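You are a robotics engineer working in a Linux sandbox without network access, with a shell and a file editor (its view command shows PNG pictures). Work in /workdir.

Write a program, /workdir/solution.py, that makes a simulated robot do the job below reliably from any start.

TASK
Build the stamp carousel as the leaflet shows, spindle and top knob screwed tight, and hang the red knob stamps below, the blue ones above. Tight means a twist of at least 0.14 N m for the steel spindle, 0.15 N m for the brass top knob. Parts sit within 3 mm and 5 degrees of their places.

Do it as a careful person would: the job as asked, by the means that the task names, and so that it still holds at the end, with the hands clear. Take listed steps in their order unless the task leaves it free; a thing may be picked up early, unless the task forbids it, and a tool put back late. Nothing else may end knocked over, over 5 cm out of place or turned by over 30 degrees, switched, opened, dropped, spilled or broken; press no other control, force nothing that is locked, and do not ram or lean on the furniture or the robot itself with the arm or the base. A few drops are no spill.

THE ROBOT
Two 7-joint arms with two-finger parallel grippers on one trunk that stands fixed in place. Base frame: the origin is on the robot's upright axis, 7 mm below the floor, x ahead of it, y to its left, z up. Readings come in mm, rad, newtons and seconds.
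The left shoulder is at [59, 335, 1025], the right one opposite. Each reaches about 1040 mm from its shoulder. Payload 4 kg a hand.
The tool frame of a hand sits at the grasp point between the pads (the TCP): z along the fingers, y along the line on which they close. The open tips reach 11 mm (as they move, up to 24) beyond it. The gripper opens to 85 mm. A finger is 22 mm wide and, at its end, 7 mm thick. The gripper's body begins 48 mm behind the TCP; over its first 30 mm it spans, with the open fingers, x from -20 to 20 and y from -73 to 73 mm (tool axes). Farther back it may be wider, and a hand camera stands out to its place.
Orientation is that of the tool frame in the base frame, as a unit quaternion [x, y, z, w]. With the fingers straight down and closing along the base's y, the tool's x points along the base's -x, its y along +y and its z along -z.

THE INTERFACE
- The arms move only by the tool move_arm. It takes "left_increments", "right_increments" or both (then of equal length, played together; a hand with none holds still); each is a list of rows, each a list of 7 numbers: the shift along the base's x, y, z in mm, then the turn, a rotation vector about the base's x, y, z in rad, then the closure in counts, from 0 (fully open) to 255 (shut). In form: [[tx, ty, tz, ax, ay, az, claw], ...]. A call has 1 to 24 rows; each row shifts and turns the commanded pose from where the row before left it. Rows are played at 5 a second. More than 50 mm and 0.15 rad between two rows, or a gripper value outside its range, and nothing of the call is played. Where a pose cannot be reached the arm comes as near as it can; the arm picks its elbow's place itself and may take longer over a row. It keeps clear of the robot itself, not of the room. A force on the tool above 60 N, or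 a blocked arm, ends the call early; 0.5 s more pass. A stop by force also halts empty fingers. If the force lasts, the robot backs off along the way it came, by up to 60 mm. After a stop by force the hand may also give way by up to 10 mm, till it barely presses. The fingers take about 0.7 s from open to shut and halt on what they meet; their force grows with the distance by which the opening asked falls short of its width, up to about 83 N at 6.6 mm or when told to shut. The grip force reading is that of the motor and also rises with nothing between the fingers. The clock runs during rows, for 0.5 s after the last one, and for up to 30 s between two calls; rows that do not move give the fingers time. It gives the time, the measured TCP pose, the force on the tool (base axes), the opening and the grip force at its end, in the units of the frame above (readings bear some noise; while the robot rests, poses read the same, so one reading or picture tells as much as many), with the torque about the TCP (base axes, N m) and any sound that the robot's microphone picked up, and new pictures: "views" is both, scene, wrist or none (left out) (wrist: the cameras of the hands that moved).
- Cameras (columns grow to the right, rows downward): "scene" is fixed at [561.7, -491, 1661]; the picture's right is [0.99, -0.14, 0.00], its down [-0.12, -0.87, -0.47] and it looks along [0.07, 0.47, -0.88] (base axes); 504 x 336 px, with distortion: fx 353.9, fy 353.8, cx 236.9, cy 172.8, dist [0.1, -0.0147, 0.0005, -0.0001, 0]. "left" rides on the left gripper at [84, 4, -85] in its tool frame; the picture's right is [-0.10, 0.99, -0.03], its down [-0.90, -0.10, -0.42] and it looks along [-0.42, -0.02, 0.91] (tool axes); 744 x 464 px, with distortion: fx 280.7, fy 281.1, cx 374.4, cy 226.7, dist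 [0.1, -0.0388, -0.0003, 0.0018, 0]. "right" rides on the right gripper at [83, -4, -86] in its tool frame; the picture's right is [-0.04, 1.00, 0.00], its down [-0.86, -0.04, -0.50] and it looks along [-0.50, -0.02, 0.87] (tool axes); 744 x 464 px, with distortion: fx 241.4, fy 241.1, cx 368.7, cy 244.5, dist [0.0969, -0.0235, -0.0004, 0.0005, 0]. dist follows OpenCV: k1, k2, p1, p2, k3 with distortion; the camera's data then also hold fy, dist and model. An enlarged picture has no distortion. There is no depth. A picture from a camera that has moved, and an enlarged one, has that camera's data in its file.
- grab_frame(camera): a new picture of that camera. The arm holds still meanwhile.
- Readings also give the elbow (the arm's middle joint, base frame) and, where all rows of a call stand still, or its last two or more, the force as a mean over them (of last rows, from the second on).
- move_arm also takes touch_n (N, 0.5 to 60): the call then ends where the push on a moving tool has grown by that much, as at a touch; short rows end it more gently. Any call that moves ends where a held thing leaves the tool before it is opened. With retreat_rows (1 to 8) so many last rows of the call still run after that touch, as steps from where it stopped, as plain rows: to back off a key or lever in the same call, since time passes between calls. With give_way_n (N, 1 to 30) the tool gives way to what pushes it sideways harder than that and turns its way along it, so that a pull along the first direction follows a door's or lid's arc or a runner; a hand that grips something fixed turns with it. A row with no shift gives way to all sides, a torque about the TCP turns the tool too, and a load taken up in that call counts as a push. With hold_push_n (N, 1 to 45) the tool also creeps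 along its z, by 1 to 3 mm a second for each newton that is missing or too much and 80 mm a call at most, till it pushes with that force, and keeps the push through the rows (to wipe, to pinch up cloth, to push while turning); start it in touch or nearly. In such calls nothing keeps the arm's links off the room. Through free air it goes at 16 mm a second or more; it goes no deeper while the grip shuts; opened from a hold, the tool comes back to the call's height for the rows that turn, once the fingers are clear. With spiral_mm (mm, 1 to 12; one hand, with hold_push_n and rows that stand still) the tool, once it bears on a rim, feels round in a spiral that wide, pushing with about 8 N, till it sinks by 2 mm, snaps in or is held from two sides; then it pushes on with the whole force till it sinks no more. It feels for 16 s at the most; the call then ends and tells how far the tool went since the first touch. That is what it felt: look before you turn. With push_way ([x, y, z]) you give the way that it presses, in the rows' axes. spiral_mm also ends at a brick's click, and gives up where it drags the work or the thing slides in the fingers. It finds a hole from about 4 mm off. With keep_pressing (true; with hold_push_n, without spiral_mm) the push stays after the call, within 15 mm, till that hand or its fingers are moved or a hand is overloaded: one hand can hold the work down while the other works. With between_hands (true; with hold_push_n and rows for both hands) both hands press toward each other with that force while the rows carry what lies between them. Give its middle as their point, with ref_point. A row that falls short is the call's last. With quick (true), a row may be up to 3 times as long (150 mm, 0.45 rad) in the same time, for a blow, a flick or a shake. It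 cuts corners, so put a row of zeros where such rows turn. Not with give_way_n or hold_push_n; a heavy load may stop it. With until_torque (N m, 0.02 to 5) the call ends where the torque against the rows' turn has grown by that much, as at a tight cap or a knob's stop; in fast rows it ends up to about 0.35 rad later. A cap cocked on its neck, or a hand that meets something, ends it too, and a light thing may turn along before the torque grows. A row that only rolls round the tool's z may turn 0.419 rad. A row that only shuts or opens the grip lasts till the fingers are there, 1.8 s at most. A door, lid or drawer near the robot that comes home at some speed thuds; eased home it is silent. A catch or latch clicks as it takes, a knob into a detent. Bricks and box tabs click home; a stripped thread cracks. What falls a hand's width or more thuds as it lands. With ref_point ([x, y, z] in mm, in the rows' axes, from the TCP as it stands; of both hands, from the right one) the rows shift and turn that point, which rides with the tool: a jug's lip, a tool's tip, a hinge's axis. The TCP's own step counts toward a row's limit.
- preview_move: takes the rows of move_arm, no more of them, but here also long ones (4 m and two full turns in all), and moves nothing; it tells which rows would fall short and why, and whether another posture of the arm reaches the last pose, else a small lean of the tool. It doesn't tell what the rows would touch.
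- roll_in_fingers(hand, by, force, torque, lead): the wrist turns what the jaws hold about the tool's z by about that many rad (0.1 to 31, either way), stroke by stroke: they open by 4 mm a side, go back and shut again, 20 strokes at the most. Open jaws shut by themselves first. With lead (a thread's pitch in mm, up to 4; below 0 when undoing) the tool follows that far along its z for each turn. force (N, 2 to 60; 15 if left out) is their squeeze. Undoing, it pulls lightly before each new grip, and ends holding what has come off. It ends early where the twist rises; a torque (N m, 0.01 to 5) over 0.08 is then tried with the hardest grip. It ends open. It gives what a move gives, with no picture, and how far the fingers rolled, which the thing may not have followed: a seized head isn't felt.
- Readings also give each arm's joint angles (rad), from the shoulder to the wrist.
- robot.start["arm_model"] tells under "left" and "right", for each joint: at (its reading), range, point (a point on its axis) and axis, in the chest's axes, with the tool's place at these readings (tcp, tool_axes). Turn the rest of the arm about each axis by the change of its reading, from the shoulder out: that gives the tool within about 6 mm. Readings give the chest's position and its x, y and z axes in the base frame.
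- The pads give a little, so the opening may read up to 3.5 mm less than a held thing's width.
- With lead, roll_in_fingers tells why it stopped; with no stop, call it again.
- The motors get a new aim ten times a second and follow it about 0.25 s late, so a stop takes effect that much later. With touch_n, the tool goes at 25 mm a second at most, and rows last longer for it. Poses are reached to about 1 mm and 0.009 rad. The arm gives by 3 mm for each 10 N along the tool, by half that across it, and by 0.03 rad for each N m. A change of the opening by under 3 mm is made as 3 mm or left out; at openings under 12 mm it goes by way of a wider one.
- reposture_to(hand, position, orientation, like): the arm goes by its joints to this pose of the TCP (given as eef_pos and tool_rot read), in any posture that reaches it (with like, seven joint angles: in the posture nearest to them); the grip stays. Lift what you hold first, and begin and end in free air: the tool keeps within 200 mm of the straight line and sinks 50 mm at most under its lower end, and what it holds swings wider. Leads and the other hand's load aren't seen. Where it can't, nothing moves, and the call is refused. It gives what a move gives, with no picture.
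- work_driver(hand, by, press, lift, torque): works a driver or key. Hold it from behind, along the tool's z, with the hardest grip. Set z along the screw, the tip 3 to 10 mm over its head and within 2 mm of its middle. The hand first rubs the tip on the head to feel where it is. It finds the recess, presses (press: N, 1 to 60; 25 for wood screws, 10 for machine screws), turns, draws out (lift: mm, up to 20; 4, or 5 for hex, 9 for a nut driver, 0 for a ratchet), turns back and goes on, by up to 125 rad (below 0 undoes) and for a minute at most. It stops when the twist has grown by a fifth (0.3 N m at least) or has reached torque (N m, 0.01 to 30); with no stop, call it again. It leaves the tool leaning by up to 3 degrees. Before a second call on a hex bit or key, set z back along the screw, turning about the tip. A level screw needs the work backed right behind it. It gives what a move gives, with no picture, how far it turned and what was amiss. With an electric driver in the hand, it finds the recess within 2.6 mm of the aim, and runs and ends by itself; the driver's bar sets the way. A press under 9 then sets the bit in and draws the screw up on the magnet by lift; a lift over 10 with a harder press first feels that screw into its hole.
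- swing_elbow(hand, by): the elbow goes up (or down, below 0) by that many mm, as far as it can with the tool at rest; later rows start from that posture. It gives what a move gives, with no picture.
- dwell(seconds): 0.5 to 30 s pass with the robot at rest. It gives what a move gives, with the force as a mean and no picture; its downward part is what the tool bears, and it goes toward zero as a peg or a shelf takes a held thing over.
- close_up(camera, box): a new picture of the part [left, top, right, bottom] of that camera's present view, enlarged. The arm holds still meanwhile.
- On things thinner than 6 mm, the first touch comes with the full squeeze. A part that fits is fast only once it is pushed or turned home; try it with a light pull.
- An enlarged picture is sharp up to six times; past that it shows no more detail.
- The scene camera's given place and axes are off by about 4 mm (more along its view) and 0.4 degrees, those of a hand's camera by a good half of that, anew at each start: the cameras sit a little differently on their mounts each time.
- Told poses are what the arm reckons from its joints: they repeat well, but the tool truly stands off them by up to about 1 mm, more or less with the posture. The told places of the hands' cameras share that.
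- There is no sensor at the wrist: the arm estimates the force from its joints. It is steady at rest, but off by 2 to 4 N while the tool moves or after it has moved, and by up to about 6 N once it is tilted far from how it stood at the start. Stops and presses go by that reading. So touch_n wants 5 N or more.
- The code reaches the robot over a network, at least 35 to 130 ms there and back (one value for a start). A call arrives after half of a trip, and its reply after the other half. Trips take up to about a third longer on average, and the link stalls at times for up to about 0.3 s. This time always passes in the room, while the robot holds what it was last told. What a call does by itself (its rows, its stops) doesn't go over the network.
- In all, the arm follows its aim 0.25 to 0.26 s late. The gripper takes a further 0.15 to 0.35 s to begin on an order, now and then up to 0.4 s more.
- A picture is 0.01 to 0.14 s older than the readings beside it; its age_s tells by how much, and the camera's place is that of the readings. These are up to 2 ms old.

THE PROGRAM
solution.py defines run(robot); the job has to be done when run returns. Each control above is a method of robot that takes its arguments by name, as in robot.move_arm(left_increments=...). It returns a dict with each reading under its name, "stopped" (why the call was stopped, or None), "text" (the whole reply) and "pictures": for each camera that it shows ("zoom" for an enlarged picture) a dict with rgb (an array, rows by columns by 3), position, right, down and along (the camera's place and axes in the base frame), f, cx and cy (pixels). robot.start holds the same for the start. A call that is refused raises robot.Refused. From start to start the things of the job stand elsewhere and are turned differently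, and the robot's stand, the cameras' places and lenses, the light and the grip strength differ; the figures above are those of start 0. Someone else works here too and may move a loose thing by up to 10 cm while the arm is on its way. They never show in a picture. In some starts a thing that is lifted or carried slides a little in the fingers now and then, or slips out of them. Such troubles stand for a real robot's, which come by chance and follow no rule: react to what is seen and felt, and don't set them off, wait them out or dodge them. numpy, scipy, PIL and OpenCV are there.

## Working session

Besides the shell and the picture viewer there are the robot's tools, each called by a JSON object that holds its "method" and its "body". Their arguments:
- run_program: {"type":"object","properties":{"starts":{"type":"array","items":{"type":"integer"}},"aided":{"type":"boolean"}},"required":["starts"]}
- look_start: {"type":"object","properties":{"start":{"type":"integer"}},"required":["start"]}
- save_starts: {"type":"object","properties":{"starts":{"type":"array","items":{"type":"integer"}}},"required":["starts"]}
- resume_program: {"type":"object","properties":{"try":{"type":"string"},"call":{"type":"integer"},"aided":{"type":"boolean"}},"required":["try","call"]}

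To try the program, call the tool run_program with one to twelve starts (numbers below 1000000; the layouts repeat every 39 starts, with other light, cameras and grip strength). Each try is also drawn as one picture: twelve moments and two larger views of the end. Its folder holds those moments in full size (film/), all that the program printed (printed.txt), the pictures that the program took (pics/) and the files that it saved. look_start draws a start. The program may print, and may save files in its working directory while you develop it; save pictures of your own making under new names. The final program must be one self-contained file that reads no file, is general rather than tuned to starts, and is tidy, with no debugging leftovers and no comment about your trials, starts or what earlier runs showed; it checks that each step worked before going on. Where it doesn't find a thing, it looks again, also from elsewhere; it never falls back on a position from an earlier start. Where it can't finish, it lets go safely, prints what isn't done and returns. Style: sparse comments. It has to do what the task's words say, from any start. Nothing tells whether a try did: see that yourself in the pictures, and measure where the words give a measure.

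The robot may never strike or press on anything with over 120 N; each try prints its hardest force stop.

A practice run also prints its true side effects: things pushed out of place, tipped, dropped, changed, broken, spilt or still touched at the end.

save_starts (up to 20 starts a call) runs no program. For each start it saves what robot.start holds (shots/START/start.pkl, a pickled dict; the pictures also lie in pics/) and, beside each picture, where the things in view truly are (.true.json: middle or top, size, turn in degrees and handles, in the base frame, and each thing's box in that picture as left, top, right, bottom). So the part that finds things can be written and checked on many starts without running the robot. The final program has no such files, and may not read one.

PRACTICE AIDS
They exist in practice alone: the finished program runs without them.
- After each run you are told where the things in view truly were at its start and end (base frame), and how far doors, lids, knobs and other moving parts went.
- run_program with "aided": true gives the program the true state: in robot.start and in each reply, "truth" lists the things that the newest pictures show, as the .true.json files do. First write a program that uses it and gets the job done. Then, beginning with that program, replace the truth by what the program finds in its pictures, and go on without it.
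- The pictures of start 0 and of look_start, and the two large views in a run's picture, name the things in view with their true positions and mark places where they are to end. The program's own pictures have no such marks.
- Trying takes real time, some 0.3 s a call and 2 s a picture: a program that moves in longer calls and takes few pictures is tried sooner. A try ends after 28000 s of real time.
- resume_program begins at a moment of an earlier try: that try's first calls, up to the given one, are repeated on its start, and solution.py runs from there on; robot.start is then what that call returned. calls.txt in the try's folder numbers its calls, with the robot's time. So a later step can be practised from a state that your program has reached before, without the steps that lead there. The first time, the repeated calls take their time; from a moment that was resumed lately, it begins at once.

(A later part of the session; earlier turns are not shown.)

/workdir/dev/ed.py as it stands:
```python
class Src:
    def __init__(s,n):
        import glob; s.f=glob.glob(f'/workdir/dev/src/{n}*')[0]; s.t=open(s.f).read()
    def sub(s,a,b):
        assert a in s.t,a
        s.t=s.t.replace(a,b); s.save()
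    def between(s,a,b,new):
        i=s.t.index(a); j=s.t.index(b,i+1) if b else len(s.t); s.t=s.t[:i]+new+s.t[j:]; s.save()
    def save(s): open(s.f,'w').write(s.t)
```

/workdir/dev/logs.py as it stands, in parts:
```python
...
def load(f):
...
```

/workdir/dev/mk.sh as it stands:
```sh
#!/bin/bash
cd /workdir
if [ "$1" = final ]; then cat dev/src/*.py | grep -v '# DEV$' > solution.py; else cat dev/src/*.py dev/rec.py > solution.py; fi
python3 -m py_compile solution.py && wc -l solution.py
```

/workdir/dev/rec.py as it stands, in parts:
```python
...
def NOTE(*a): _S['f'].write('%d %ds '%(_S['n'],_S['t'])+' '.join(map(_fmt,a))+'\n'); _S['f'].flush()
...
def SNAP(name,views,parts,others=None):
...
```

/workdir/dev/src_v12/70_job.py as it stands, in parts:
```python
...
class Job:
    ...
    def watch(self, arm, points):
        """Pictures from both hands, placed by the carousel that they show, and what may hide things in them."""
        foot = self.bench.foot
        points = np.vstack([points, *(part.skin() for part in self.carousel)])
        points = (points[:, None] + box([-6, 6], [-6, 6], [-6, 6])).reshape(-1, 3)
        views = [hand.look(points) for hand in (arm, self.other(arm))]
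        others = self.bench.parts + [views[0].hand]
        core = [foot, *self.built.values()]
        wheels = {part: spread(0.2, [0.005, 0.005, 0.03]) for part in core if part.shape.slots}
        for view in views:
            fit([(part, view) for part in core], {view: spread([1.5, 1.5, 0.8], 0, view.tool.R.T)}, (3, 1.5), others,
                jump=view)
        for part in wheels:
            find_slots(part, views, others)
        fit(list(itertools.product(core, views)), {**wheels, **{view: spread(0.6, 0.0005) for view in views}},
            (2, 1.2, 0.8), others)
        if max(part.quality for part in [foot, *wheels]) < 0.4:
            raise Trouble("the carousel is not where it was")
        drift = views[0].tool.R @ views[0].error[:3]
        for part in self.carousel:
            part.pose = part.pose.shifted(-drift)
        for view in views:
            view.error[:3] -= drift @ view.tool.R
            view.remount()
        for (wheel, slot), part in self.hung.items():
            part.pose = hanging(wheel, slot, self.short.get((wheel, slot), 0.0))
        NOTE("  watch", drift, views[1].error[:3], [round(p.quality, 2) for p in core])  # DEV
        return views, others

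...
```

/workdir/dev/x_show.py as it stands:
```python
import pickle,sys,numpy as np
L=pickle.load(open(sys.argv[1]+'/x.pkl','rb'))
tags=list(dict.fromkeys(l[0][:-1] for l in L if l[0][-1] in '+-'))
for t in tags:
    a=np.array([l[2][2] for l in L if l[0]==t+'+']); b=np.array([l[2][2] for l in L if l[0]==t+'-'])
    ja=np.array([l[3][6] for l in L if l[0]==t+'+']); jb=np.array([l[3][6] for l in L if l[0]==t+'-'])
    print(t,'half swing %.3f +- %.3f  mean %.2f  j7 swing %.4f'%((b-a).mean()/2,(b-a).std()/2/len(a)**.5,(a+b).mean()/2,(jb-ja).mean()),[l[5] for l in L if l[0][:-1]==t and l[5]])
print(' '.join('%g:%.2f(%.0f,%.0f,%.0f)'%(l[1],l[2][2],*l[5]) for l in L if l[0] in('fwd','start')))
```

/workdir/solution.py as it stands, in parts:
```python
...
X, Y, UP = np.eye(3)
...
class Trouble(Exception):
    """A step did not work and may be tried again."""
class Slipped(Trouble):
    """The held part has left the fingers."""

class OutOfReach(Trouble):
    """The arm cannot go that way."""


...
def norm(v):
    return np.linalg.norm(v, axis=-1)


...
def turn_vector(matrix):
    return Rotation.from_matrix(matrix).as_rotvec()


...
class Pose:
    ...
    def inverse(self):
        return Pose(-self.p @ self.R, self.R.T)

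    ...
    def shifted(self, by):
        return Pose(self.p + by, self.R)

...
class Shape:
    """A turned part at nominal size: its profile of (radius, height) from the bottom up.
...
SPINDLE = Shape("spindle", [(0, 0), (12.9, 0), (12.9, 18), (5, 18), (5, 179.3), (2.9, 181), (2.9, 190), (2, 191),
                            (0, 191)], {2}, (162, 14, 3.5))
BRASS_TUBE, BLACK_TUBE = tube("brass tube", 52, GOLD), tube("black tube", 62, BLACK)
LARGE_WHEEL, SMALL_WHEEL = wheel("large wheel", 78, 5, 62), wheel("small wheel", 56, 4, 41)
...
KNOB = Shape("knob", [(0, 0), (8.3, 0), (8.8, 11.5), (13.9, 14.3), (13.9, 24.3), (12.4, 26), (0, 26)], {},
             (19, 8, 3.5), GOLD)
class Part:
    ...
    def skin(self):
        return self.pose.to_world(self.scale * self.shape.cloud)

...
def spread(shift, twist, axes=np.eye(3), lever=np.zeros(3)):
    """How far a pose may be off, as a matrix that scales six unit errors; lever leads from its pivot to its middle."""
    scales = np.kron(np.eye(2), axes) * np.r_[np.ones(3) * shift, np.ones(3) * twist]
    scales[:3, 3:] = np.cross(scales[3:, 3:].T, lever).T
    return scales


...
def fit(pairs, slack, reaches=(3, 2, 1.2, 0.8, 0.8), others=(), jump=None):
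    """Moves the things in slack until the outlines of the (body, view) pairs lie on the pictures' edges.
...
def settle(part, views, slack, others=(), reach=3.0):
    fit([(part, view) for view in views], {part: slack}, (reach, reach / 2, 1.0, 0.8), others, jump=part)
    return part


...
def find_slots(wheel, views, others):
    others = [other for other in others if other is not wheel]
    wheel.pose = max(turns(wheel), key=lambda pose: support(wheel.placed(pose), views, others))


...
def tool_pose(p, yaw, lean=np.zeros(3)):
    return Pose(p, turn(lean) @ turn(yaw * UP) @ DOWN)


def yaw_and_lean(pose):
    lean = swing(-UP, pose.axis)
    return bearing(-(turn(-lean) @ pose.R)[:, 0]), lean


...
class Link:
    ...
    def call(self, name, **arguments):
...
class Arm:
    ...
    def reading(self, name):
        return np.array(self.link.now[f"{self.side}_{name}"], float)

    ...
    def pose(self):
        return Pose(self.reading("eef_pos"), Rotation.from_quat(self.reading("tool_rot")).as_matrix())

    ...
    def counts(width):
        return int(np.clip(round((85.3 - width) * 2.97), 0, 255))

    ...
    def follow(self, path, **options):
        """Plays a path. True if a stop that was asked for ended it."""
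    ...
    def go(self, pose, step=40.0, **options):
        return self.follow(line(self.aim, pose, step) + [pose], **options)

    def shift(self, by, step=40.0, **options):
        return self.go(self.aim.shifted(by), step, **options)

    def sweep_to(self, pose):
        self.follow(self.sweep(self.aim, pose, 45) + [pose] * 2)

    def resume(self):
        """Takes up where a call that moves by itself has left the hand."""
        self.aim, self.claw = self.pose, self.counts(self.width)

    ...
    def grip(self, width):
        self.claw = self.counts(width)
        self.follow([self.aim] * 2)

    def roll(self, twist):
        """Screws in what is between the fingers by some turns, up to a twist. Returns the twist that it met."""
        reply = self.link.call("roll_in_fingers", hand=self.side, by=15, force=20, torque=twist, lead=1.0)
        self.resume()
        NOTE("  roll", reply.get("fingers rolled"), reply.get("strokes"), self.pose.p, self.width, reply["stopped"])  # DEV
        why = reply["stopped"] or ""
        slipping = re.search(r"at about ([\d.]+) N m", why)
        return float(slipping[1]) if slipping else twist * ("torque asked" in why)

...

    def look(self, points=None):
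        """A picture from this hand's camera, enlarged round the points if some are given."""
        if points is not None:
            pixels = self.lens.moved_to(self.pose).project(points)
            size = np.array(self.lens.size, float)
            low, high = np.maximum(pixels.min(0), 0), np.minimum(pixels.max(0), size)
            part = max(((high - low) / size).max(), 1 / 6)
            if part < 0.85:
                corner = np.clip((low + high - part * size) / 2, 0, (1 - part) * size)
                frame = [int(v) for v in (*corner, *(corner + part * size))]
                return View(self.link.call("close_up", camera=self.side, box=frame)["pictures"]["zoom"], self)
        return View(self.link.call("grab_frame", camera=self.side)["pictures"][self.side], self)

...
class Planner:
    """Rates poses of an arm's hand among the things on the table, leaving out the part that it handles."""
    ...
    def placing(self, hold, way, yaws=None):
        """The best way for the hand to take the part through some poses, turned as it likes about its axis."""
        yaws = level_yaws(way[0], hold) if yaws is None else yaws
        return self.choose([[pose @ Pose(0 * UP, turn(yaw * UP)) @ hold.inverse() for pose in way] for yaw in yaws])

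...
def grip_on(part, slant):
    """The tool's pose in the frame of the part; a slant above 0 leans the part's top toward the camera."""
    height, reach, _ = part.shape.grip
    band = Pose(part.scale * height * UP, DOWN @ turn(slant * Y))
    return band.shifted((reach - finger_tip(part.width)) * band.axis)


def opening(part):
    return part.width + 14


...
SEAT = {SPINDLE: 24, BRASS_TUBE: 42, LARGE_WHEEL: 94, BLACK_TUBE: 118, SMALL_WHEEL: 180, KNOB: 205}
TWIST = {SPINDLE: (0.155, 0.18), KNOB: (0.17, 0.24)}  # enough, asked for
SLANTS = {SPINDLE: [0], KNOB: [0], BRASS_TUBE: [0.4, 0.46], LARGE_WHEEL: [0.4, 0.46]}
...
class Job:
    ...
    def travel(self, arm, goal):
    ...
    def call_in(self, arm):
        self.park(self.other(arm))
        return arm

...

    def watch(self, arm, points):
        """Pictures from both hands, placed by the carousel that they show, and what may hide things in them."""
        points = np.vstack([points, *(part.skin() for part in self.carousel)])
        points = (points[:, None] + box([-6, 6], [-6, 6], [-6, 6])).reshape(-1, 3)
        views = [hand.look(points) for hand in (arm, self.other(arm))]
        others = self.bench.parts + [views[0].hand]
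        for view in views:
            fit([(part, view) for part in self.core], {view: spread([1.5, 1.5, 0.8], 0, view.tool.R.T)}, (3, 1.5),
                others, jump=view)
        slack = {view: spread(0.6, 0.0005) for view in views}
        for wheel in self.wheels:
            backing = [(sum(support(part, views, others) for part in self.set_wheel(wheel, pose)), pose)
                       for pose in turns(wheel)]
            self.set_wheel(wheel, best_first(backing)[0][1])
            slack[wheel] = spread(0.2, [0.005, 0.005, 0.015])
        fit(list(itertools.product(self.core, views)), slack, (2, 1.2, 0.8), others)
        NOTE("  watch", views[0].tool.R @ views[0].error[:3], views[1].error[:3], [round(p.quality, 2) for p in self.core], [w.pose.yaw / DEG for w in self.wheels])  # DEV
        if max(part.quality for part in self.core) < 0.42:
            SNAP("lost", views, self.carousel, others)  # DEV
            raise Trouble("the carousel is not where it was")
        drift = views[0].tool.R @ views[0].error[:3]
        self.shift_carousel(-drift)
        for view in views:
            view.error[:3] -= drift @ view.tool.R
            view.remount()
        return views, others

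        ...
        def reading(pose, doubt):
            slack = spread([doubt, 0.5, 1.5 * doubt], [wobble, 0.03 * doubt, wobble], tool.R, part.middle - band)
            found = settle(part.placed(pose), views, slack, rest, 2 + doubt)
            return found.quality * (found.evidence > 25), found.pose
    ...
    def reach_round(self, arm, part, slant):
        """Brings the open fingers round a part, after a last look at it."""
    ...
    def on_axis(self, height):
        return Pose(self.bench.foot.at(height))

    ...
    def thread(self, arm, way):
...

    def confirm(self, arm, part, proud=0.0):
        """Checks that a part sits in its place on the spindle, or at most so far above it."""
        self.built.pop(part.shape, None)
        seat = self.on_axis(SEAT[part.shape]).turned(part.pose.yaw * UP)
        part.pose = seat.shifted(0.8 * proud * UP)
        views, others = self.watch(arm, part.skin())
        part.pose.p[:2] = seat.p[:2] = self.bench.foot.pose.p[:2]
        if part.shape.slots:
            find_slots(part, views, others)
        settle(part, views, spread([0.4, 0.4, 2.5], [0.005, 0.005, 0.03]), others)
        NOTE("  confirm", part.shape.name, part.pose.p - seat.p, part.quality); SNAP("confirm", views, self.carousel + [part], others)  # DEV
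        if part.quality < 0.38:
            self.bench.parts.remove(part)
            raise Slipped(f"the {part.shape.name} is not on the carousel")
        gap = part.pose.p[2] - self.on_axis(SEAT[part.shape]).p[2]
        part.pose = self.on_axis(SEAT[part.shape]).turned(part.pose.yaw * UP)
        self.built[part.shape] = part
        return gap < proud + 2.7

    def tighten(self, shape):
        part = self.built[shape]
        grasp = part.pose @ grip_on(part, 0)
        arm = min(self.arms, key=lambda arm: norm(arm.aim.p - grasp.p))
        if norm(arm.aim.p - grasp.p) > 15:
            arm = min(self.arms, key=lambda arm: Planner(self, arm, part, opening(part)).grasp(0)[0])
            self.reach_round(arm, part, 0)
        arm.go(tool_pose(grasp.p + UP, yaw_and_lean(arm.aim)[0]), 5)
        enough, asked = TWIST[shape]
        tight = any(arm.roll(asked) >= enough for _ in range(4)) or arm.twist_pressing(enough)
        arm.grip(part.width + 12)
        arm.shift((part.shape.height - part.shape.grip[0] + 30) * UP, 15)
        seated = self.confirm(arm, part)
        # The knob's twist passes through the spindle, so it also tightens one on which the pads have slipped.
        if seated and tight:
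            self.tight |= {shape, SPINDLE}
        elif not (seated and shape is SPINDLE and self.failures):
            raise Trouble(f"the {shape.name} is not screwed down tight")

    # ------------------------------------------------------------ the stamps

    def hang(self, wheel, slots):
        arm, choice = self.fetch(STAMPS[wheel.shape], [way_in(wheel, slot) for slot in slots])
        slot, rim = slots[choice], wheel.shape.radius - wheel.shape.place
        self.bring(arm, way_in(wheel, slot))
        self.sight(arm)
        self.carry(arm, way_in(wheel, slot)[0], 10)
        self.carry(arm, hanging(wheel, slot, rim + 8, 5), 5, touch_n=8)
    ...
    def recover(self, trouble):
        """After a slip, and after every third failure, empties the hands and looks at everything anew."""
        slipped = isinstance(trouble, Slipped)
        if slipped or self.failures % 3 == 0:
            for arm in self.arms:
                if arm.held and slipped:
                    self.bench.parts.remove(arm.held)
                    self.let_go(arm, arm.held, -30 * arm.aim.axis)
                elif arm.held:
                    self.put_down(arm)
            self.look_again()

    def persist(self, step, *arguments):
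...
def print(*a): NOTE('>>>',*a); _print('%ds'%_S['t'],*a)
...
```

{"method": "resume_program", "body": {"try": "020_start26", "call": 323, "aided": true}}

```text
start 26: the program ran to its end; ended at 1012 s after 209 calls; force stops 0; side effects: cr knob is still touched; picture: runs/024_start26/film.png
truly, at the start (base frame, mm): iron carousel foot middle [526.0, -42.0, 762.0], turned -104.0 degrees; brass spacer tube middle [625.0, -230.0, 770.0], turned -3.0 degrees; large slotted wheel middle [648.0, 259.0, 756.0], turned -65.0 degrees; red knob stamp middle [533.0, -279.0, 775.0], turned 62.0 degrees; red knob stamp middle [384.0, -75.0, 775.0], turned 69.0 degrees; red knob stamp middle [464.0, -330.0, 775.0], turned 54.0 degrees; red knob stamp middle [541.0, -345.0, 775.0], turned 67.0 degrees; red knob stamp middle [370.0, 12.0, 775.0], turned -16.0 degrees; black spacer tube middle [618.0, -100.0, 775.0], turned 166.0 degrees; small slotted wheel middle [417.0, 226.0, 756.0], turned -10.0 degrees; blue knob stamp middle [666.0, -18.0, 775.0], turned 176.0 degrees; blue knob stamp middle [596.0, 79.0, 775.0], turned 10.0 degrees; blue knob stamp middle [421.0, -359.0, 775.0], turned 43.0 degrees; blue knob stamp middle [402.0, -207.0, 775.0], turned 129.0 degrees; steel spindle middle [651.0, 94.0, 838.0], turned 40.0 degrees; brass top knob middle [460.0, 75.0, 757.0], turned 144.0 degrees
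truly, at the end (base frame, mm): iron carousel foot middle [526.0, -42.0, 762.0], turned -105.0 degrees; brass spacer tube middle [526.0, -41.0, 811.0], turned -80.0 degrees; large slotted wheel middle [526.0, -41.0, 848.0], turned -81.0 degrees; red knob stamp middle [536.0, -101.0, 826.0], turned 102.0 degrees; red knob stamp middle [586.0, -50.0, 826.0], turned 151.0 degrees; red knob stamp middle [472.0, -69.0, 826.0], turned 82.0 degrees; red knob stamp middle [483.0, 1.0, 826.0], turned 39.0 degrees; red knob stamp middle [553.0, 13.0, 826.0], turned -28.0 degrees; black spacer tube middle [526.0, -42.0, 891.0], turned -137.0 degrees; small slotted wheel middle [526.0, -42.0, 933.0], turned -9.0 degrees; blue knob stamp middle [666.0, -18.0, 775.0], turned 176.0 degrees; blue knob stamp middle [596.0, 79.0, 775.0], turned 10.0 degrees; blue knob stamp middle [421.0, -359.0, 775.0], turned 43.0 degrees; blue knob stamp middle [402.0, -207.0, 775.0], turned 129.0 degrees; steel spindle middle [526.0, -42.0, 862.0], turned -98.0 degrees; brass top knob middle [526.0, -42.0, 959.0], turned -24.0 degrees
```

```bash
cd /workdir && dev/mk.sh && python3 dev/x_show.py runs/024_start26
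```

```text
1861 solution.py
open half swing 0.006 +- 0.004  mean -0.02  j7 swing -0.0302 []
0.3 half swing 0.107 +- 0.005  mean -0.08  j7 swing -0.0246 [(-105.0, -93.0, -19.0)]
3 half swing 0.094 +- 0.006  mean -0.01  j7 swing -0.0223 [(-105.0, -91.0, -17.0)]
6 half swing 0.087 +- 0.007  mean 0.05  j7 swing -0.0238 [(-105.0, -88.0, -14.0)]
12 half swing 0.059 +- 0.003  mean 0.01  j7 swing -0.0262 [(-105.0, -82.0, -8.0)]
24 half swing 0.009 +- 0.008  mean 0.08  j7 swing -0.0299 [(-105.0, nan, 4.0)]
48 half swing 0.003 +- 0.007  mean 0.05  j7 swing -0.0308 [(-105.0, -46.0, 28.0)]
90 half swing 0.013 +- 0.006  mean 0.01  j7 swing -0.0296 [(-105.0, nan, 71.0)]
end half swing 0.230 +- 0.016  mean 0.14  j7 swing -0.0169 [(-105.0, -98.0, -23.0), (-105.0, -98.0, -24.0)]Traceback (most recent call last):
  File "/workdir/dev/x_show.py", line 8, in <module>
    print(' '.join('%g:%.2f(%d,%d,%d)'%(l[1],l[2][2],*l[5]) for l in L if l[0] in('fwd','start')))
          ~~~~~~~~^^^^^^^^^^^^^^^^^^^^^^^^^^^^^^^^^^^^^^^^^^^^^^^^^^^^^^^^^^^^^^^^^^^^^^^^^^^^^^^
  File "/workdir/dev/x_show.py", line 8, in <genexpr>
    print(' '.join('%g:%.2f(%d,%d,%d)'%(l[1],l[2][2],*l[5]) for l in L if l[0] in('fwd','start')))
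                   ~~~~~~~~~~~~~~~~~~~^~~~~~~~~~~~~~~~~~~~~
ValueError: cannot convert float NaN to integer
```

```bash
cd /workdir && sed -i 's/(%d,%d,%d)/(%.0f,%.0f,%.0f)/' dev/x_show.py && python3 dev/x_show.py runs/024_start26 | tail -1; python3 - <<'EOF'
import pickle,numpy as np
from scipy.spatial.transform import Rotation as R
L=pickle.load(open('/workdir/runs/024_start26/x.pkl','rb'))
R0=R.from_quat([l for l in L if l[0]=='start'][0][4])
print([(l[1],round(np.degrees((R.from_quat(l[4])*R0.inv()).as_rotvec()[2]),1)) for l in L if l[0] in('fwd','end+','end-')])
EOF
head -c 300 solution.py
```

```text
0:-0.02(-105,-94,-20) 40:-0.02(-105,-54,21) 32:0.00(-105,nan,13) 24:0.08(-105,nan,5) 16:0.05(-105,nan,-3) 8:0.11(-105,-86,-11) 6:0.16(-105,-88,-13) 4:0.14(-105,-89,-15) 2:0.13(-105,-91,-17) 0:0.08(-105,-93,-19) -2:0.06(-105,-95,-21) -4:0.07(-105,-97,-23) -6:0.28(-105,-98,-24) -8:0.45(-105,-98,-24) -10:0.52(-105,-98,-24) -12:0.51(-105,-98,-24) -14:0.54(-105,-98,-24) -16:0.60(-105,-98,-24) -18:0.39(-105,-98,-24) -20:0.40(-105,-98,-24) -22:0.43(-105,-98,-24) -24:0.39(-105,-98,-24) -26:0.54(-105,-98,-24) -28:0.50(-105,-98,-24) -30:0.47(-105,-98,-24)
[(40, np.float64(40.3)), (32, np.float64(32.2)), (24, np.float64(24.3)), (16, np.float64(16.2)), (8, np.float64(8.2)), (6, np.float64(6.2)), (4, np.float64(4.3)), (2, np.float64(2.3)), (0, np.float64(0.6)), (-2, np.float64(-1.8)), (-4, np.float64(-3.6)), (-6, np.float64(-5.1)), (-8, np.float64(-6.8)), (-10, np.float64(-8.9)), (-12, np.float64(-11.0)), (-14, np.float64(-13.0)), (-16, np.float64(-14.5)), (-18, np.float64(-17.0)), (-20, np.float64(-19.2)), (-22, np.float64(-21.4)), (-24, np.float64(-23.4)), (-26, np.float64(-24.8)), (-28, np.float64(-27.0)), (-30, np.float64(-28.7)), (-28, np.float64(-28.0)), (-30, np.float64(-28.9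)), (-28, np.float64(-28.1)), (-30, np.float64(-28.9)), (-28, np.float64(-28.1)), (-30, np.float64(-29.0)), (-28, np.float64(-28.2)), (-30, np.float64(-29.1)), (-28, np.float64(-28.1)), (-30, np.float64(-29.1)), (-28, np.float64(-28.1)), (-30, np.float64(-29.2)), (-28, np.float64(-28.1)), (-30, np.float64(-29.2)), (-28, np.float64(-28.0)), (-30, np.float64(-29.2))]
"""Builds the stamp carousel in the leaflet's order and hangs the stamps on it.

Units: mm, rad, N. The parts are found by fitting their outlines to the hand cameras' pictures.
"""
import contextlib
import copy
import functools
import itertools
import re

import cv2
import numpy as np
from scipy.ndi
```

```bash
cd /workdir && cat > dev/x_twist.py <<'EOF'
import numpy as np
from scipy.spatial.transform import Rotation as R
def run(robot):
    s=robot.start
    side=min(('left','right'),key=lambda h:s[h+'_eef_pos'][2])
    other='left' if side=='right' else 'right'
    f=open('x.txt','w')
    def truth():
        T=robot.grab_frame(camera=other).get('truth',[])
        g=lambda w:([t['yaw'] for t in T if w in t['name']] or [np.nan])[0]
        return g('foot'),g('spindle'),g('top knob'),[t['centre'][:2] for t in T if 'foot' in t['name']]
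    def mv(rows,**k): return robot.move_arm(**{side+'_increments':rows},**k)
    tz=lambda r:r[side+'_torque'][2]
    op=int((85.3-max(s[side+'_grip_width'],18))*2.97)
    z=R.from_quat(s[side+'_tool_rot']).as_matrix()[:,2]; v=np.cross(z,[0,0,-1])
    mv([[0,0,0,*map(float,v),op]]+[[0,0,0,0,0,0,op]]*2)
    j=s[side+'_joint angles'][6]*(1 if side=='left' else -1)
    mv([[0,0,0,0,0,j/20,op]]*20)
    print('start',truth(),file=f)
    for i,(step,n,lim) in enumerate([(.012,20,.25),(.012,20,.25),(.012,20,.25),(.04,8,.25),(.012,20,.25)]):
        a=tz(mv([[0,0,0,0,0,0,op]])); g=mv([[0,0,0,0,0,0,255]]*3); t1=truth()
        r=mv([[0,0,0,0,0,-step,255]]*n,until_torque=lim)
        d=robot.dwell(seconds=1) if i==4 else r
        o=mv([[0,0,0,0,0,0,op]]*2)
        print('free %.2f grip %.2f held %.2f dwell %.2f open %.2f => %.2f'%(a,tz(g),tz(r),tz(d),tz(o),tz(r)-tz(o)),(r['stopped'] or '')[:18],g[side+'_gripper_force'],g[side+'_ft_force'],t1[:3],truth(),file=f)
    mv([[0,0,0,0,0,0,255]]*3); mv([[0,0,0,0,0,.03,255]]); sw=[]
    for i in range(6): sw.append((-tz(mv([[0,0,0,0,0,.045,255]]))+tz(mv([[0,0,0,0,0,-.045,255]])))/2)
    print('T0',np.round(sw,2),np.mean(sw),truth(),file=f)
EOF
cp dev/x_twist.py solution.py; grep -E "  roll" runs/020_start2[29]/notes.txt | cut -c1-70
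```

```text
runs/020_start22/notes.txt:57 178s   roll 15.0 6 [383.9 42.7 934.4] 15
runs/020_start22/notes.txt:58 238s   roll 13.6 5 [384.7 42.2 931.8] 15
runs/020_start22/notes.txt:59 277s   roll 5.6 4 [384.6 42.6 930.3] 15.
runs/020_start22/notes.txt:371 823s   roll 15.0 6 [385.1 42.0 977.2] 3
runs/020_start22/notes.txt:372 887s   roll 13.6 5 [384.2 42.4 975.4] 3
runs/020_start22/notes.txt:373 929s   roll 5.6 4 [384.5 42.7 975.0] 40
runs/020_start29/notes.txt:56 171s   roll 14.0 5 [632.7 3.1 947.9] 15.
runs/020_start29/notes.txt:57 231s   roll 12.6 5 [632.6 2.7 945.9] 15.
runs/020_start29/notes.txt:58 284s   roll 8.6 5 [632.7 2.5 943.7] 15.8
runs/020_start29/notes.txt:323 757s   roll 13.6 5 [632.6 2.7 993.2] 40
runs/020_start29/notes.txt:324 818s   roll 12.4 5 [631.8 3.9 991.6] 40
runs/020_start29/notes.txt:325 882s   roll 9.8 6 [632.3 3.3 990.8] 40.
```

{"method": "resume_program", "body": {"try": "021_start121", "call": 58, "aided": true}}

```text
start 121: the program ran to its end; ended at 360 s after 49 calls; force stops 0; side effects: cr spindle is still touched; picture: runs/025_start121/film.png
truly, at the start (base frame, mm): iron carousel foot middle [354.0, -82.0, 758.0], turned 7.0 degrees; brass spacer tube middle [458.0, 52.0, 765.0], turned -95.0 degrees; large slotted wheel middle [550.0, 212.0, 752.0], turned -5.0 degrees; red knob stamp middle [387.0, 92.0, 771.0], turned -144.0 degrees; red knob stamp middle [304.0, -377.0, 771.0], turned 98.0 degrees; red knob stamp middle [481.0, -416.0, 763.0], turned 120.0 degrees; red knob stamp middle [552.0, -73.0, 771.0], turned 88.0 degrees; red knob stamp middle [438.0, -243.0, 771.0], turned 76.0 degrees; black spacer tube middle [366.0, -204.0, 770.0], turned 17.0 degrees; small slotted wheel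 middle [380.0, 218.0, 752.0], turned -7.0 degrees; blue knob stamp middle [605.0, -68.0, 771.0], turned -16.0 degrees; blue knob stamp middle [556.0, -329.0, 771.0], turned 72.0 degrees; blue knob stamp middle [394.0, -362.0, 771.0], turned -63.0 degrees; blue knob stamp middle [475.0, -111.0, 771.0], turned 43.0 degrees; steel spindle middle [578.0, 39.0, 833.0], turned -93.0 degrees; brass top knob middle [311.0, 296.0, 745.0], turned -57.0 degrees
truly, at the end (base frame, mm): iron carousel foot middle [353.0, -83.0, 758.0], turned 4.0 degrees; brass spacer tube middle [458.0, 52.0, 765.0], turned -95.0 degrees; large slotted wheel middle [550.0, 212.0, 752.0], turned -5.0 degrees; red knob stamp middle [386.0, 92.0, 771.0], turned -145.0 degrees; red knob stamp middle [304.0, -376.0, 771.0], turned 98.0 degrees; red knob stamp middle [481.0, -416.0, 763.0], turned 120.0 degrees; red knob stamp middle [552.0, -73.0, 771.0], turned 88.0 degrees; red knob stamp middle [438.0, -243.0, 771.0], turned 76.0 degrees; black spacer tube middle [366.0, -203.0, 770.0], turned 17.0 degrees; small slotted wheel middle [380.0, 218.0, 752.0], turned -7.0 degrees; blue knob stamp middle [604.0, -68.0, 771.0], turned -16.0 degrees; blue knob stamp middle [555.0, -329.0, 771.0], turned 72.0 degrees; blue knob stamp middle [394.0, -362.0, 771.0], turned -63.0 degrees; blue knob stamp middle [474.0, -111.0, 771.0], turned 43.0 degrees; steel spindle middle [353.0, -83.0, 856.0], turned -112.0 degrees; brass top knob middle [311.0, 296.0, 745.0], turned -57.0 degrees
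```

{"method": "resume_program", "body": {"try": "020_start26", "call": 323, "aided": true}}

```text
start 26: the program ran to its end; ended at 906 s after 49 calls; force stops 0; side effects: cr knob is still touched; picture: runs/026_start26/film.png
truly, at the start (base frame, mm): iron carousel foot middle [526.0, -42.0, 762.0], turned -104.0 degrees; brass spacer tube middle [625.0, -230.0, 770.0], turned -3.0 degrees; large slotted wheel middle [648.0, 259.0, 756.0], turned -65.0 degrees; red knob stamp middle [533.0, -279.0, 775.0], turned 62.0 degrees; red knob stamp middle [384.0, -75.0, 775.0], turned 69.0 degrees; red knob stamp middle [464.0, -330.0, 775.0], turned 54.0 degrees; red knob stamp middle [541.0, -345.0, 775.0], turned 67.0 degrees; red knob stamp middle [370.0, 12.0, 775.0], turned -16.0 degrees; black spacer tube middle [618.0, -100.0, 775.0], turned 166.0 degrees; small slotted wheel middle [417.0, 226.0, 756.0], turned -10.0 degrees; blue knob stamp middle [666.0, -18.0, 775.0], turned 176.0 degrees; blue knob stamp middle [596.0, 79.0, 775.0], turned 10.0 degrees; blue knob stamp middle [421.0, -359.0, 775.0], turned 43.0 degrees; blue knob stamp middle [402.0, -207.0, 775.0], turned 129.0 degrees; steel spindle middle [651.0, 94.0, 838.0], turned 40.0 degrees; brass top knob middle [460.0, 75.0, 757.0], turned 144.0 degrees
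truly, at the end (base frame, mm): iron carousel foot middle [526.0, -42.0, 762.0], turned -105.0 degrees; brass spacer tube middle [526.0, -42.0, 811.0], turned -77.0 degrees; large slotted wheel middle [526.0, -42.0, 848.0], turned -77.0 degrees; red knob stamp middle [539.0, -101.0, 826.0], turned 105.0 degrees; red knob stamp middle [586.0, -48.0, 826.0], turned 154.0 degrees; red knob stamp middle [474.0, -72.0, 826.0], turned 85.0 degrees; red knob stamp middle [481.0, -2.0, 826.0], turned 42.0 degrees; red knob stamp middle [550.0, 14.0, 826.0], turned -25.0 degrees; black spacer tube middle [526.0, -42.0, 891.0], turned -134.0 degrees; small slotted wheel middle [526.0, -42.0, 933.0], turned -6.0 degrees; blue knob stamp middle [666.0, -18.0, 775.0], turned 176.0 degrees; blue knob stamp middle [596.0, 79.0, 775.0], turned 10.0 degrees; blue knob stamp middle [421.0, -359.0, 775.0], turned 43.0 degrees; blue knob stamp middle [402.0, -207.0, 775.0], turned 129.0 degrees; steel spindle middle [526.0, -42.0, 862.0], turned -95.0 degrees; brass top knob middle [526.0, -42.0, 959.0], turned -21.0 degrees
```

```bash
cd /workdir && cat runs/025_*/x.txt runs/026_*/x.txt
```

```text
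start (6.0, -111.0, -57.0, [[355.0, -83.0]])
free -0.04 grip 0.09 held 0.21 dwell 0.21 open 0.09 => 0.12  34.8 [2.3, 0.4, 0.7] (6.0, -111.0, -57.0) (6.0, -111.0, -57.0, [[354.0, -83.0]])
free 0.08 grip 0.12 held 0.11 dwell 0.11 open 0.06 => 0.05  34.2 [3.9, -0.9, 0.9] (6.0, -111.0, -57.0) (5.0, -111.0, -57.0, [[354.0, -83.0]])
free 0.05 grip 0.07 held 0.13 dwell 0.13 open 0.08 => 0.05  34.7 [0.8, -2.4, -0.1] (5.0, -111.0, -57.0) (5.0, -111.0, -57.0, [[354.0, -83.0]])
free 0.08 grip 0.05 held -0.04 dwell -0.04 open 0.03 => -0.07  34.6 [2.7, -2.6, 1.4] (5.0, -111.0, -57.0) (5.0, -112.0, -57.0, [[353.0, -83.0]])
free 0.03 grip 0.04 held 0.08 dwell 0.06 open 0.07 => 0.01  35.0 [0.1, -1.0, 0.5] (5.0, -112.0, -57.0) (4.0, -112.0, -57.0, [[353.0, -83.0]])
T0 [0.12 0.1  0.11 0.06 0.06 0.1 ] 0.09166666666666667 (4.0, -112.0, -57.0, [[353.0, -83.0]])
start (-105.0, -94.0, -20.0, [[526.0, -42.0]])
free -0.10 grip -0.13 held -0.05 dwell -0.05 open -0.10 => 0.05 stopped in row 7 ( 42.9 [1.6, -1.0, -1.6] (-105.0, -94.0, -20.0) (-105.0, -98.0, -23.0, [[526.0, -42.0]])
free -0.10 grip -0.09 held -0.03 dwell -0.03 open -0.08 => 0.05 stopped in row 3 ( 42.7 [0.1, 0.2, -1.9] (-105.0, -98.0, -23.0) (-105.0, -98.0, -23.0, [[526.0, -42.0]])
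free -0.08 grip -0.08 held -0.01 dwell -0.01 open -0.06 => 0.05 stopped in row 3 ( 41.9 [-0.3, 0.1, -1.9] (-105.0, -98.0, -23.0) (-105.0, -98.0, -23.0, [[526.0, -42.0]])
free -0.06 grip -0.07 held -0.13 dwell -0.13 open -0.07 => -0.06 stopped in row 2 ( 42.7 [-0.7, 0.2, -2.0] (-105.0, -98.0, -23.0) (-105.0, -96.0, -22.0, [[526.0, -42.0]])
free -0.07 grip -0.07 held 0.03 dwell 0.02 open -0.02 => 0.05 stopped in row 4 ( 42.8 [0.0, -0.2, -2.4] (-105.0, -96.0, -22.0) (-105.0, -98.0, -23.0, [[526.0, -42.0]])
T0 [0.15 0.09 0.08 0.07 0.12 0.08] 0.09666666666666666 (-105.0, -95.0, -21.0, [[526.0, -42.0]])
```

```bash
cd /workdir && cat > /tmp/e3.py <<'EOF'
import sys; sys.path.insert(0,'/workdir/dev')
from ed import Src
s=Src('10')
s.sub('import re\n','')
s.sub('''class OutOfReach(Trouble):''','''class Lost(Trouble):
    """The carousel is not seen where it stood."""


class OutOfReach(Trouble):''')
s=Src('15')
s.sub('''BRASS_TUBE, BLACK_TUBE =''','''COLLAR = Shape("spindle's collar", [(0, 0), (12.9, 0), (12.9, 18), (5, 18)], {2}, (16, 7, 7.0))
BRASS_TUBE, BLACK_TUBE =''')
s=Src('50')
s.between('    def roll(self, twist):','    def look(self','''    def level(self):
        """Sets the open hand upright where it is, with the wrist's roll in the middle of its range."""
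        yaw = yaw_and_lean(self.aim)[0] + self.sign * self.reading("joint angles")[6]
        self.sweep_to(tool_pose(self.aim.p, yaw))

    def run_down(self, twist):
        """Screws in what is between the fingers until it resists, or by the whole length of its thread."""
        for _ in range(6):
            reply = self.link.call("roll_in_fingers", hand=self.side, by=8.7, force=20, torque=twist, lead=1.0)
            self.resume()
            NOTE("  roll", reply.get("fingers rolled"), reply.get("strokes"), self.pose.p, self.width, reply["stopped"])  # DEV
            self.level()
            if reply["stopped"]:
                return

    def wring(self, about, angle, **options):
        """A slow clockwise stroke with the hardest grip; returns how far it went.

        It is slow because a fast stroke that is stopped swings back and loosens the thread.
        """
        start, claw = self.aim, self.claw
        self.grip(0)
        self.follow([start.turned(-part * angle * UP, about) for part in np.arange(1, 25) / 24], **options)
        turned = -turn_vector(self.pose.R @ start.R.T)[2]
        tz = lambda: (self.reading("torque") + np.cross(self.pose.p - about, self.reading("ft_force")) / 1000)[2]; t0, f0, w0 = tz(), self.reading("ft_force"), self.width  # DEV
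        self.claw = claw
        self.follow([self.aim] * 2)
        NOTE("  wring", turned, t0 - tz(), f0 - self.reading("ft_force"), w0, YAWS_NOW(self))  # DEV
        self.go(start)
        return turned

''')
s=Src('70')
s.sub('TWIST = {SPINDLE: (0.155, 0.18), KNOB: (0.17, 0.24)}  # enough, asked for','TWIST = {SPINDLE: 0.2, KNOB: 0.24}  # N m, with room for the error of the reading')
s.sub('raise Trouble("the carousel is not where it was")','raise Lost("the carousel is not where it was")')
s.between('    def confirm(self','    # ------------------------------------------------------------ the stamps','''    def confirm(self, arm, part, proud=0.0):
        """Checks that a part sits in its place on the spindle, or at most so far above it."""
        seat = self.on_axis(SEAT[part.shape]).turned(part.pose.yaw * UP)
        part.pose = seat.shifted(0.8 * proud * UP)
        views, others = self.watch(arm, part.skin(), part)
        part.pose.p[:2] = self.bench.foot.pose.p[:2]
        if part.shape.slots:
            find_slots(part, views, others)
        settle(part, views, spread([0.4, 0.4, 2.5], [0.005, 0.005, 0.03]), others)
        seat = self.on_axis(SEAT[part.shape]).turned(part.pose.yaw * UP)
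        NOTE("  confirm", part.shape.name, part.pose.p - seat.p, part.quality); SNAP("confirm", views, self.carousel + [part], others)  # DEV
        if part.quality < 0.38 and part.shape not in self.built:
            self.bench.parts.remove(part)
            raise Slipped(f"the {part.shape.name} is not on the carousel")
        gap = part.pose.p[2] - seat.p[2]
        part.pose, self.built[part.shape] = seat, part
        return part.quality >= 0.38 and gap < proud + 2.7

    def tighten(self, shape):
        part = self.built[shape]
        grasp = part.pose @ grip_on(part, 0)
        arm = min(self.arms, key=lambda arm: norm(arm.aim.p - grasp.p))
        if norm(arm.aim.p - grasp.p) > 15:
            arm = min(self.arms, key=lambda arm: Planner(self, arm, part, opening(part)).grasp(0)[0])
            self.reach_round(arm, part, 0)
        arm.go(tool_pose([*arm.aim.p[:2], grasp.p[2] + 1], yaw_and_lean(arm.aim)[0]), 5)
        arm.run_down(0.16)
        met = (arm.wring(arm.aim.p, 0.28, until_torque=TWIST[shape]) < 0.12 for _ in range(5))
        tight = any(map(all, itertools.pairwise(met)))
        arm.grip(part.width + 12)
        arm.shift((part.shape.height - part.shape.grip[0] + 30) * UP, 15)
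        if not (self.confirm(arm, part) and (tight or self.wring_collar())):
            raise Trouble(f"the {shape.name} is not screwed down tight")
        self.tight.add(shape)

    def wring_collar(self):
        """Tightens the spindle by its collar, on which the pads have more purchase than on its shaft."""
        spindle = self.built[SPINDLE]
        collar = Part(COLLAR, spindle.pose, spindle.scale)
        way = [collar.pose.turned(-angle * UP) for angle in (0, 0.15, 0.3)]
        plans = [(*Planner(self, arm, spindle, opening(collar)).placing(grip_on(collar, 0.66).inverse(), way), arm)
                 for arm in self.arms]
        _, poses, arm = min(plans, key=lambda plan: plan[0])
        NOTE("collar", arm.side, [plan[0] for plan in plans])  # DEV
        if not poses:
            raise Trouble("there is no room to grasp the spindle's collar")
        self.call_in(arm).claw = arm.counts(opening(collar))
        away = -50 * poses[0].axis
        self.travel(arm, poses[0].shifted(away))
        self.watch(arm, spindle.skin())
        reached = not arm.go(poses[0].shifted(spindle.pose.p - collar.pose.p), 5, touch_n=9)
        if reached:
            arm.wring(spindle.pose.p, 0.3)
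            for _ in range(3): arm.wring(spindle.pose.p, 0.2, until_torque=0.22)  # DEV
        arm.shift(away, 15)
        return reached

''')
s.sub('''    def watch(self, arm, points):
        """Pictures from both hands, placed by the carousel that they show, and what may hide things in them."""
''','''    def watch(self, arm, points, doubted=None):
        """Pictures from both hands, placed by the carousel that they show, and what may hide things in them."""
        core = [part for part in self.core if part is not doubted]
''')
s.sub('''            fit([(part, view) for part in self.core], {view: spread([1.5, 1.5, 0.8], 0, view.tool.R.T)}, (3, 1.5),''','''            fit([(part, view) for part in core], {view: spread([1.5, 1.5, 0.8], 0, view.tool.R.T)}, (3, 1.5),''')
s.sub('fit(list(itertools.product(self.core, views)), slack','fit(list(itertools.product(core, views)), slack')
s.sub('if max(part.quality for part in self.core) < 0.42:','if max(part.quality for part in core) < 0.42:')
s.sub('''        """After a slip, and after every third failure, empties the hands and looks at everything anew."""''','''        """Where things may have moved, and after every third failure, empties the hands and looks at all anew."""''')
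s.sub('if slipped or self.failures % 3 == 0:','if slipped or isinstance(trouble, Lost) or self.failures % 3 == 0:')
EOF
python3 /tmp/e3.py && cat >> dev/rec.py <<'EOF'
def YAWS_NOW(arm):
    if 'truth' not in arm.link.robot.start: return ''
    T=arm.link.robot.grab_frame(camera='left' if arm.side=='right' else 'right').get('truth',[])
    g=lambda w:([t['yaw'] for t in T if w in t['name']] or [np.nan])[0]
    return 'foot %.0f sp %.0f knob %.0f'%(g('foot'),(g('spindle')-g('foot'))%360,(g('top knob')-g('foot'))%360),[t['centre'][:2] for t in T if 'foot' in t['name']]
EOF
cat > dev/x_short.py <<'EOF'
def _short(self):
    self.persist(self.survey); self.persist(self.mount, SPINDLE)
    did=[]; w=Job.wring_collar
    Job.wring_collar=lambda s:(did.append(1),w(s))[1]
    self.persist(self.tighten, SPINDLE)
    if not did: NOTE('EXTRA'); self.wring_collar()
Job.build=_short
Job.undone=lambda s:[]
EOF
dev/mk.sh && cat dev/x_short.py >> solution.py
```

```text
1901 solution.py
```

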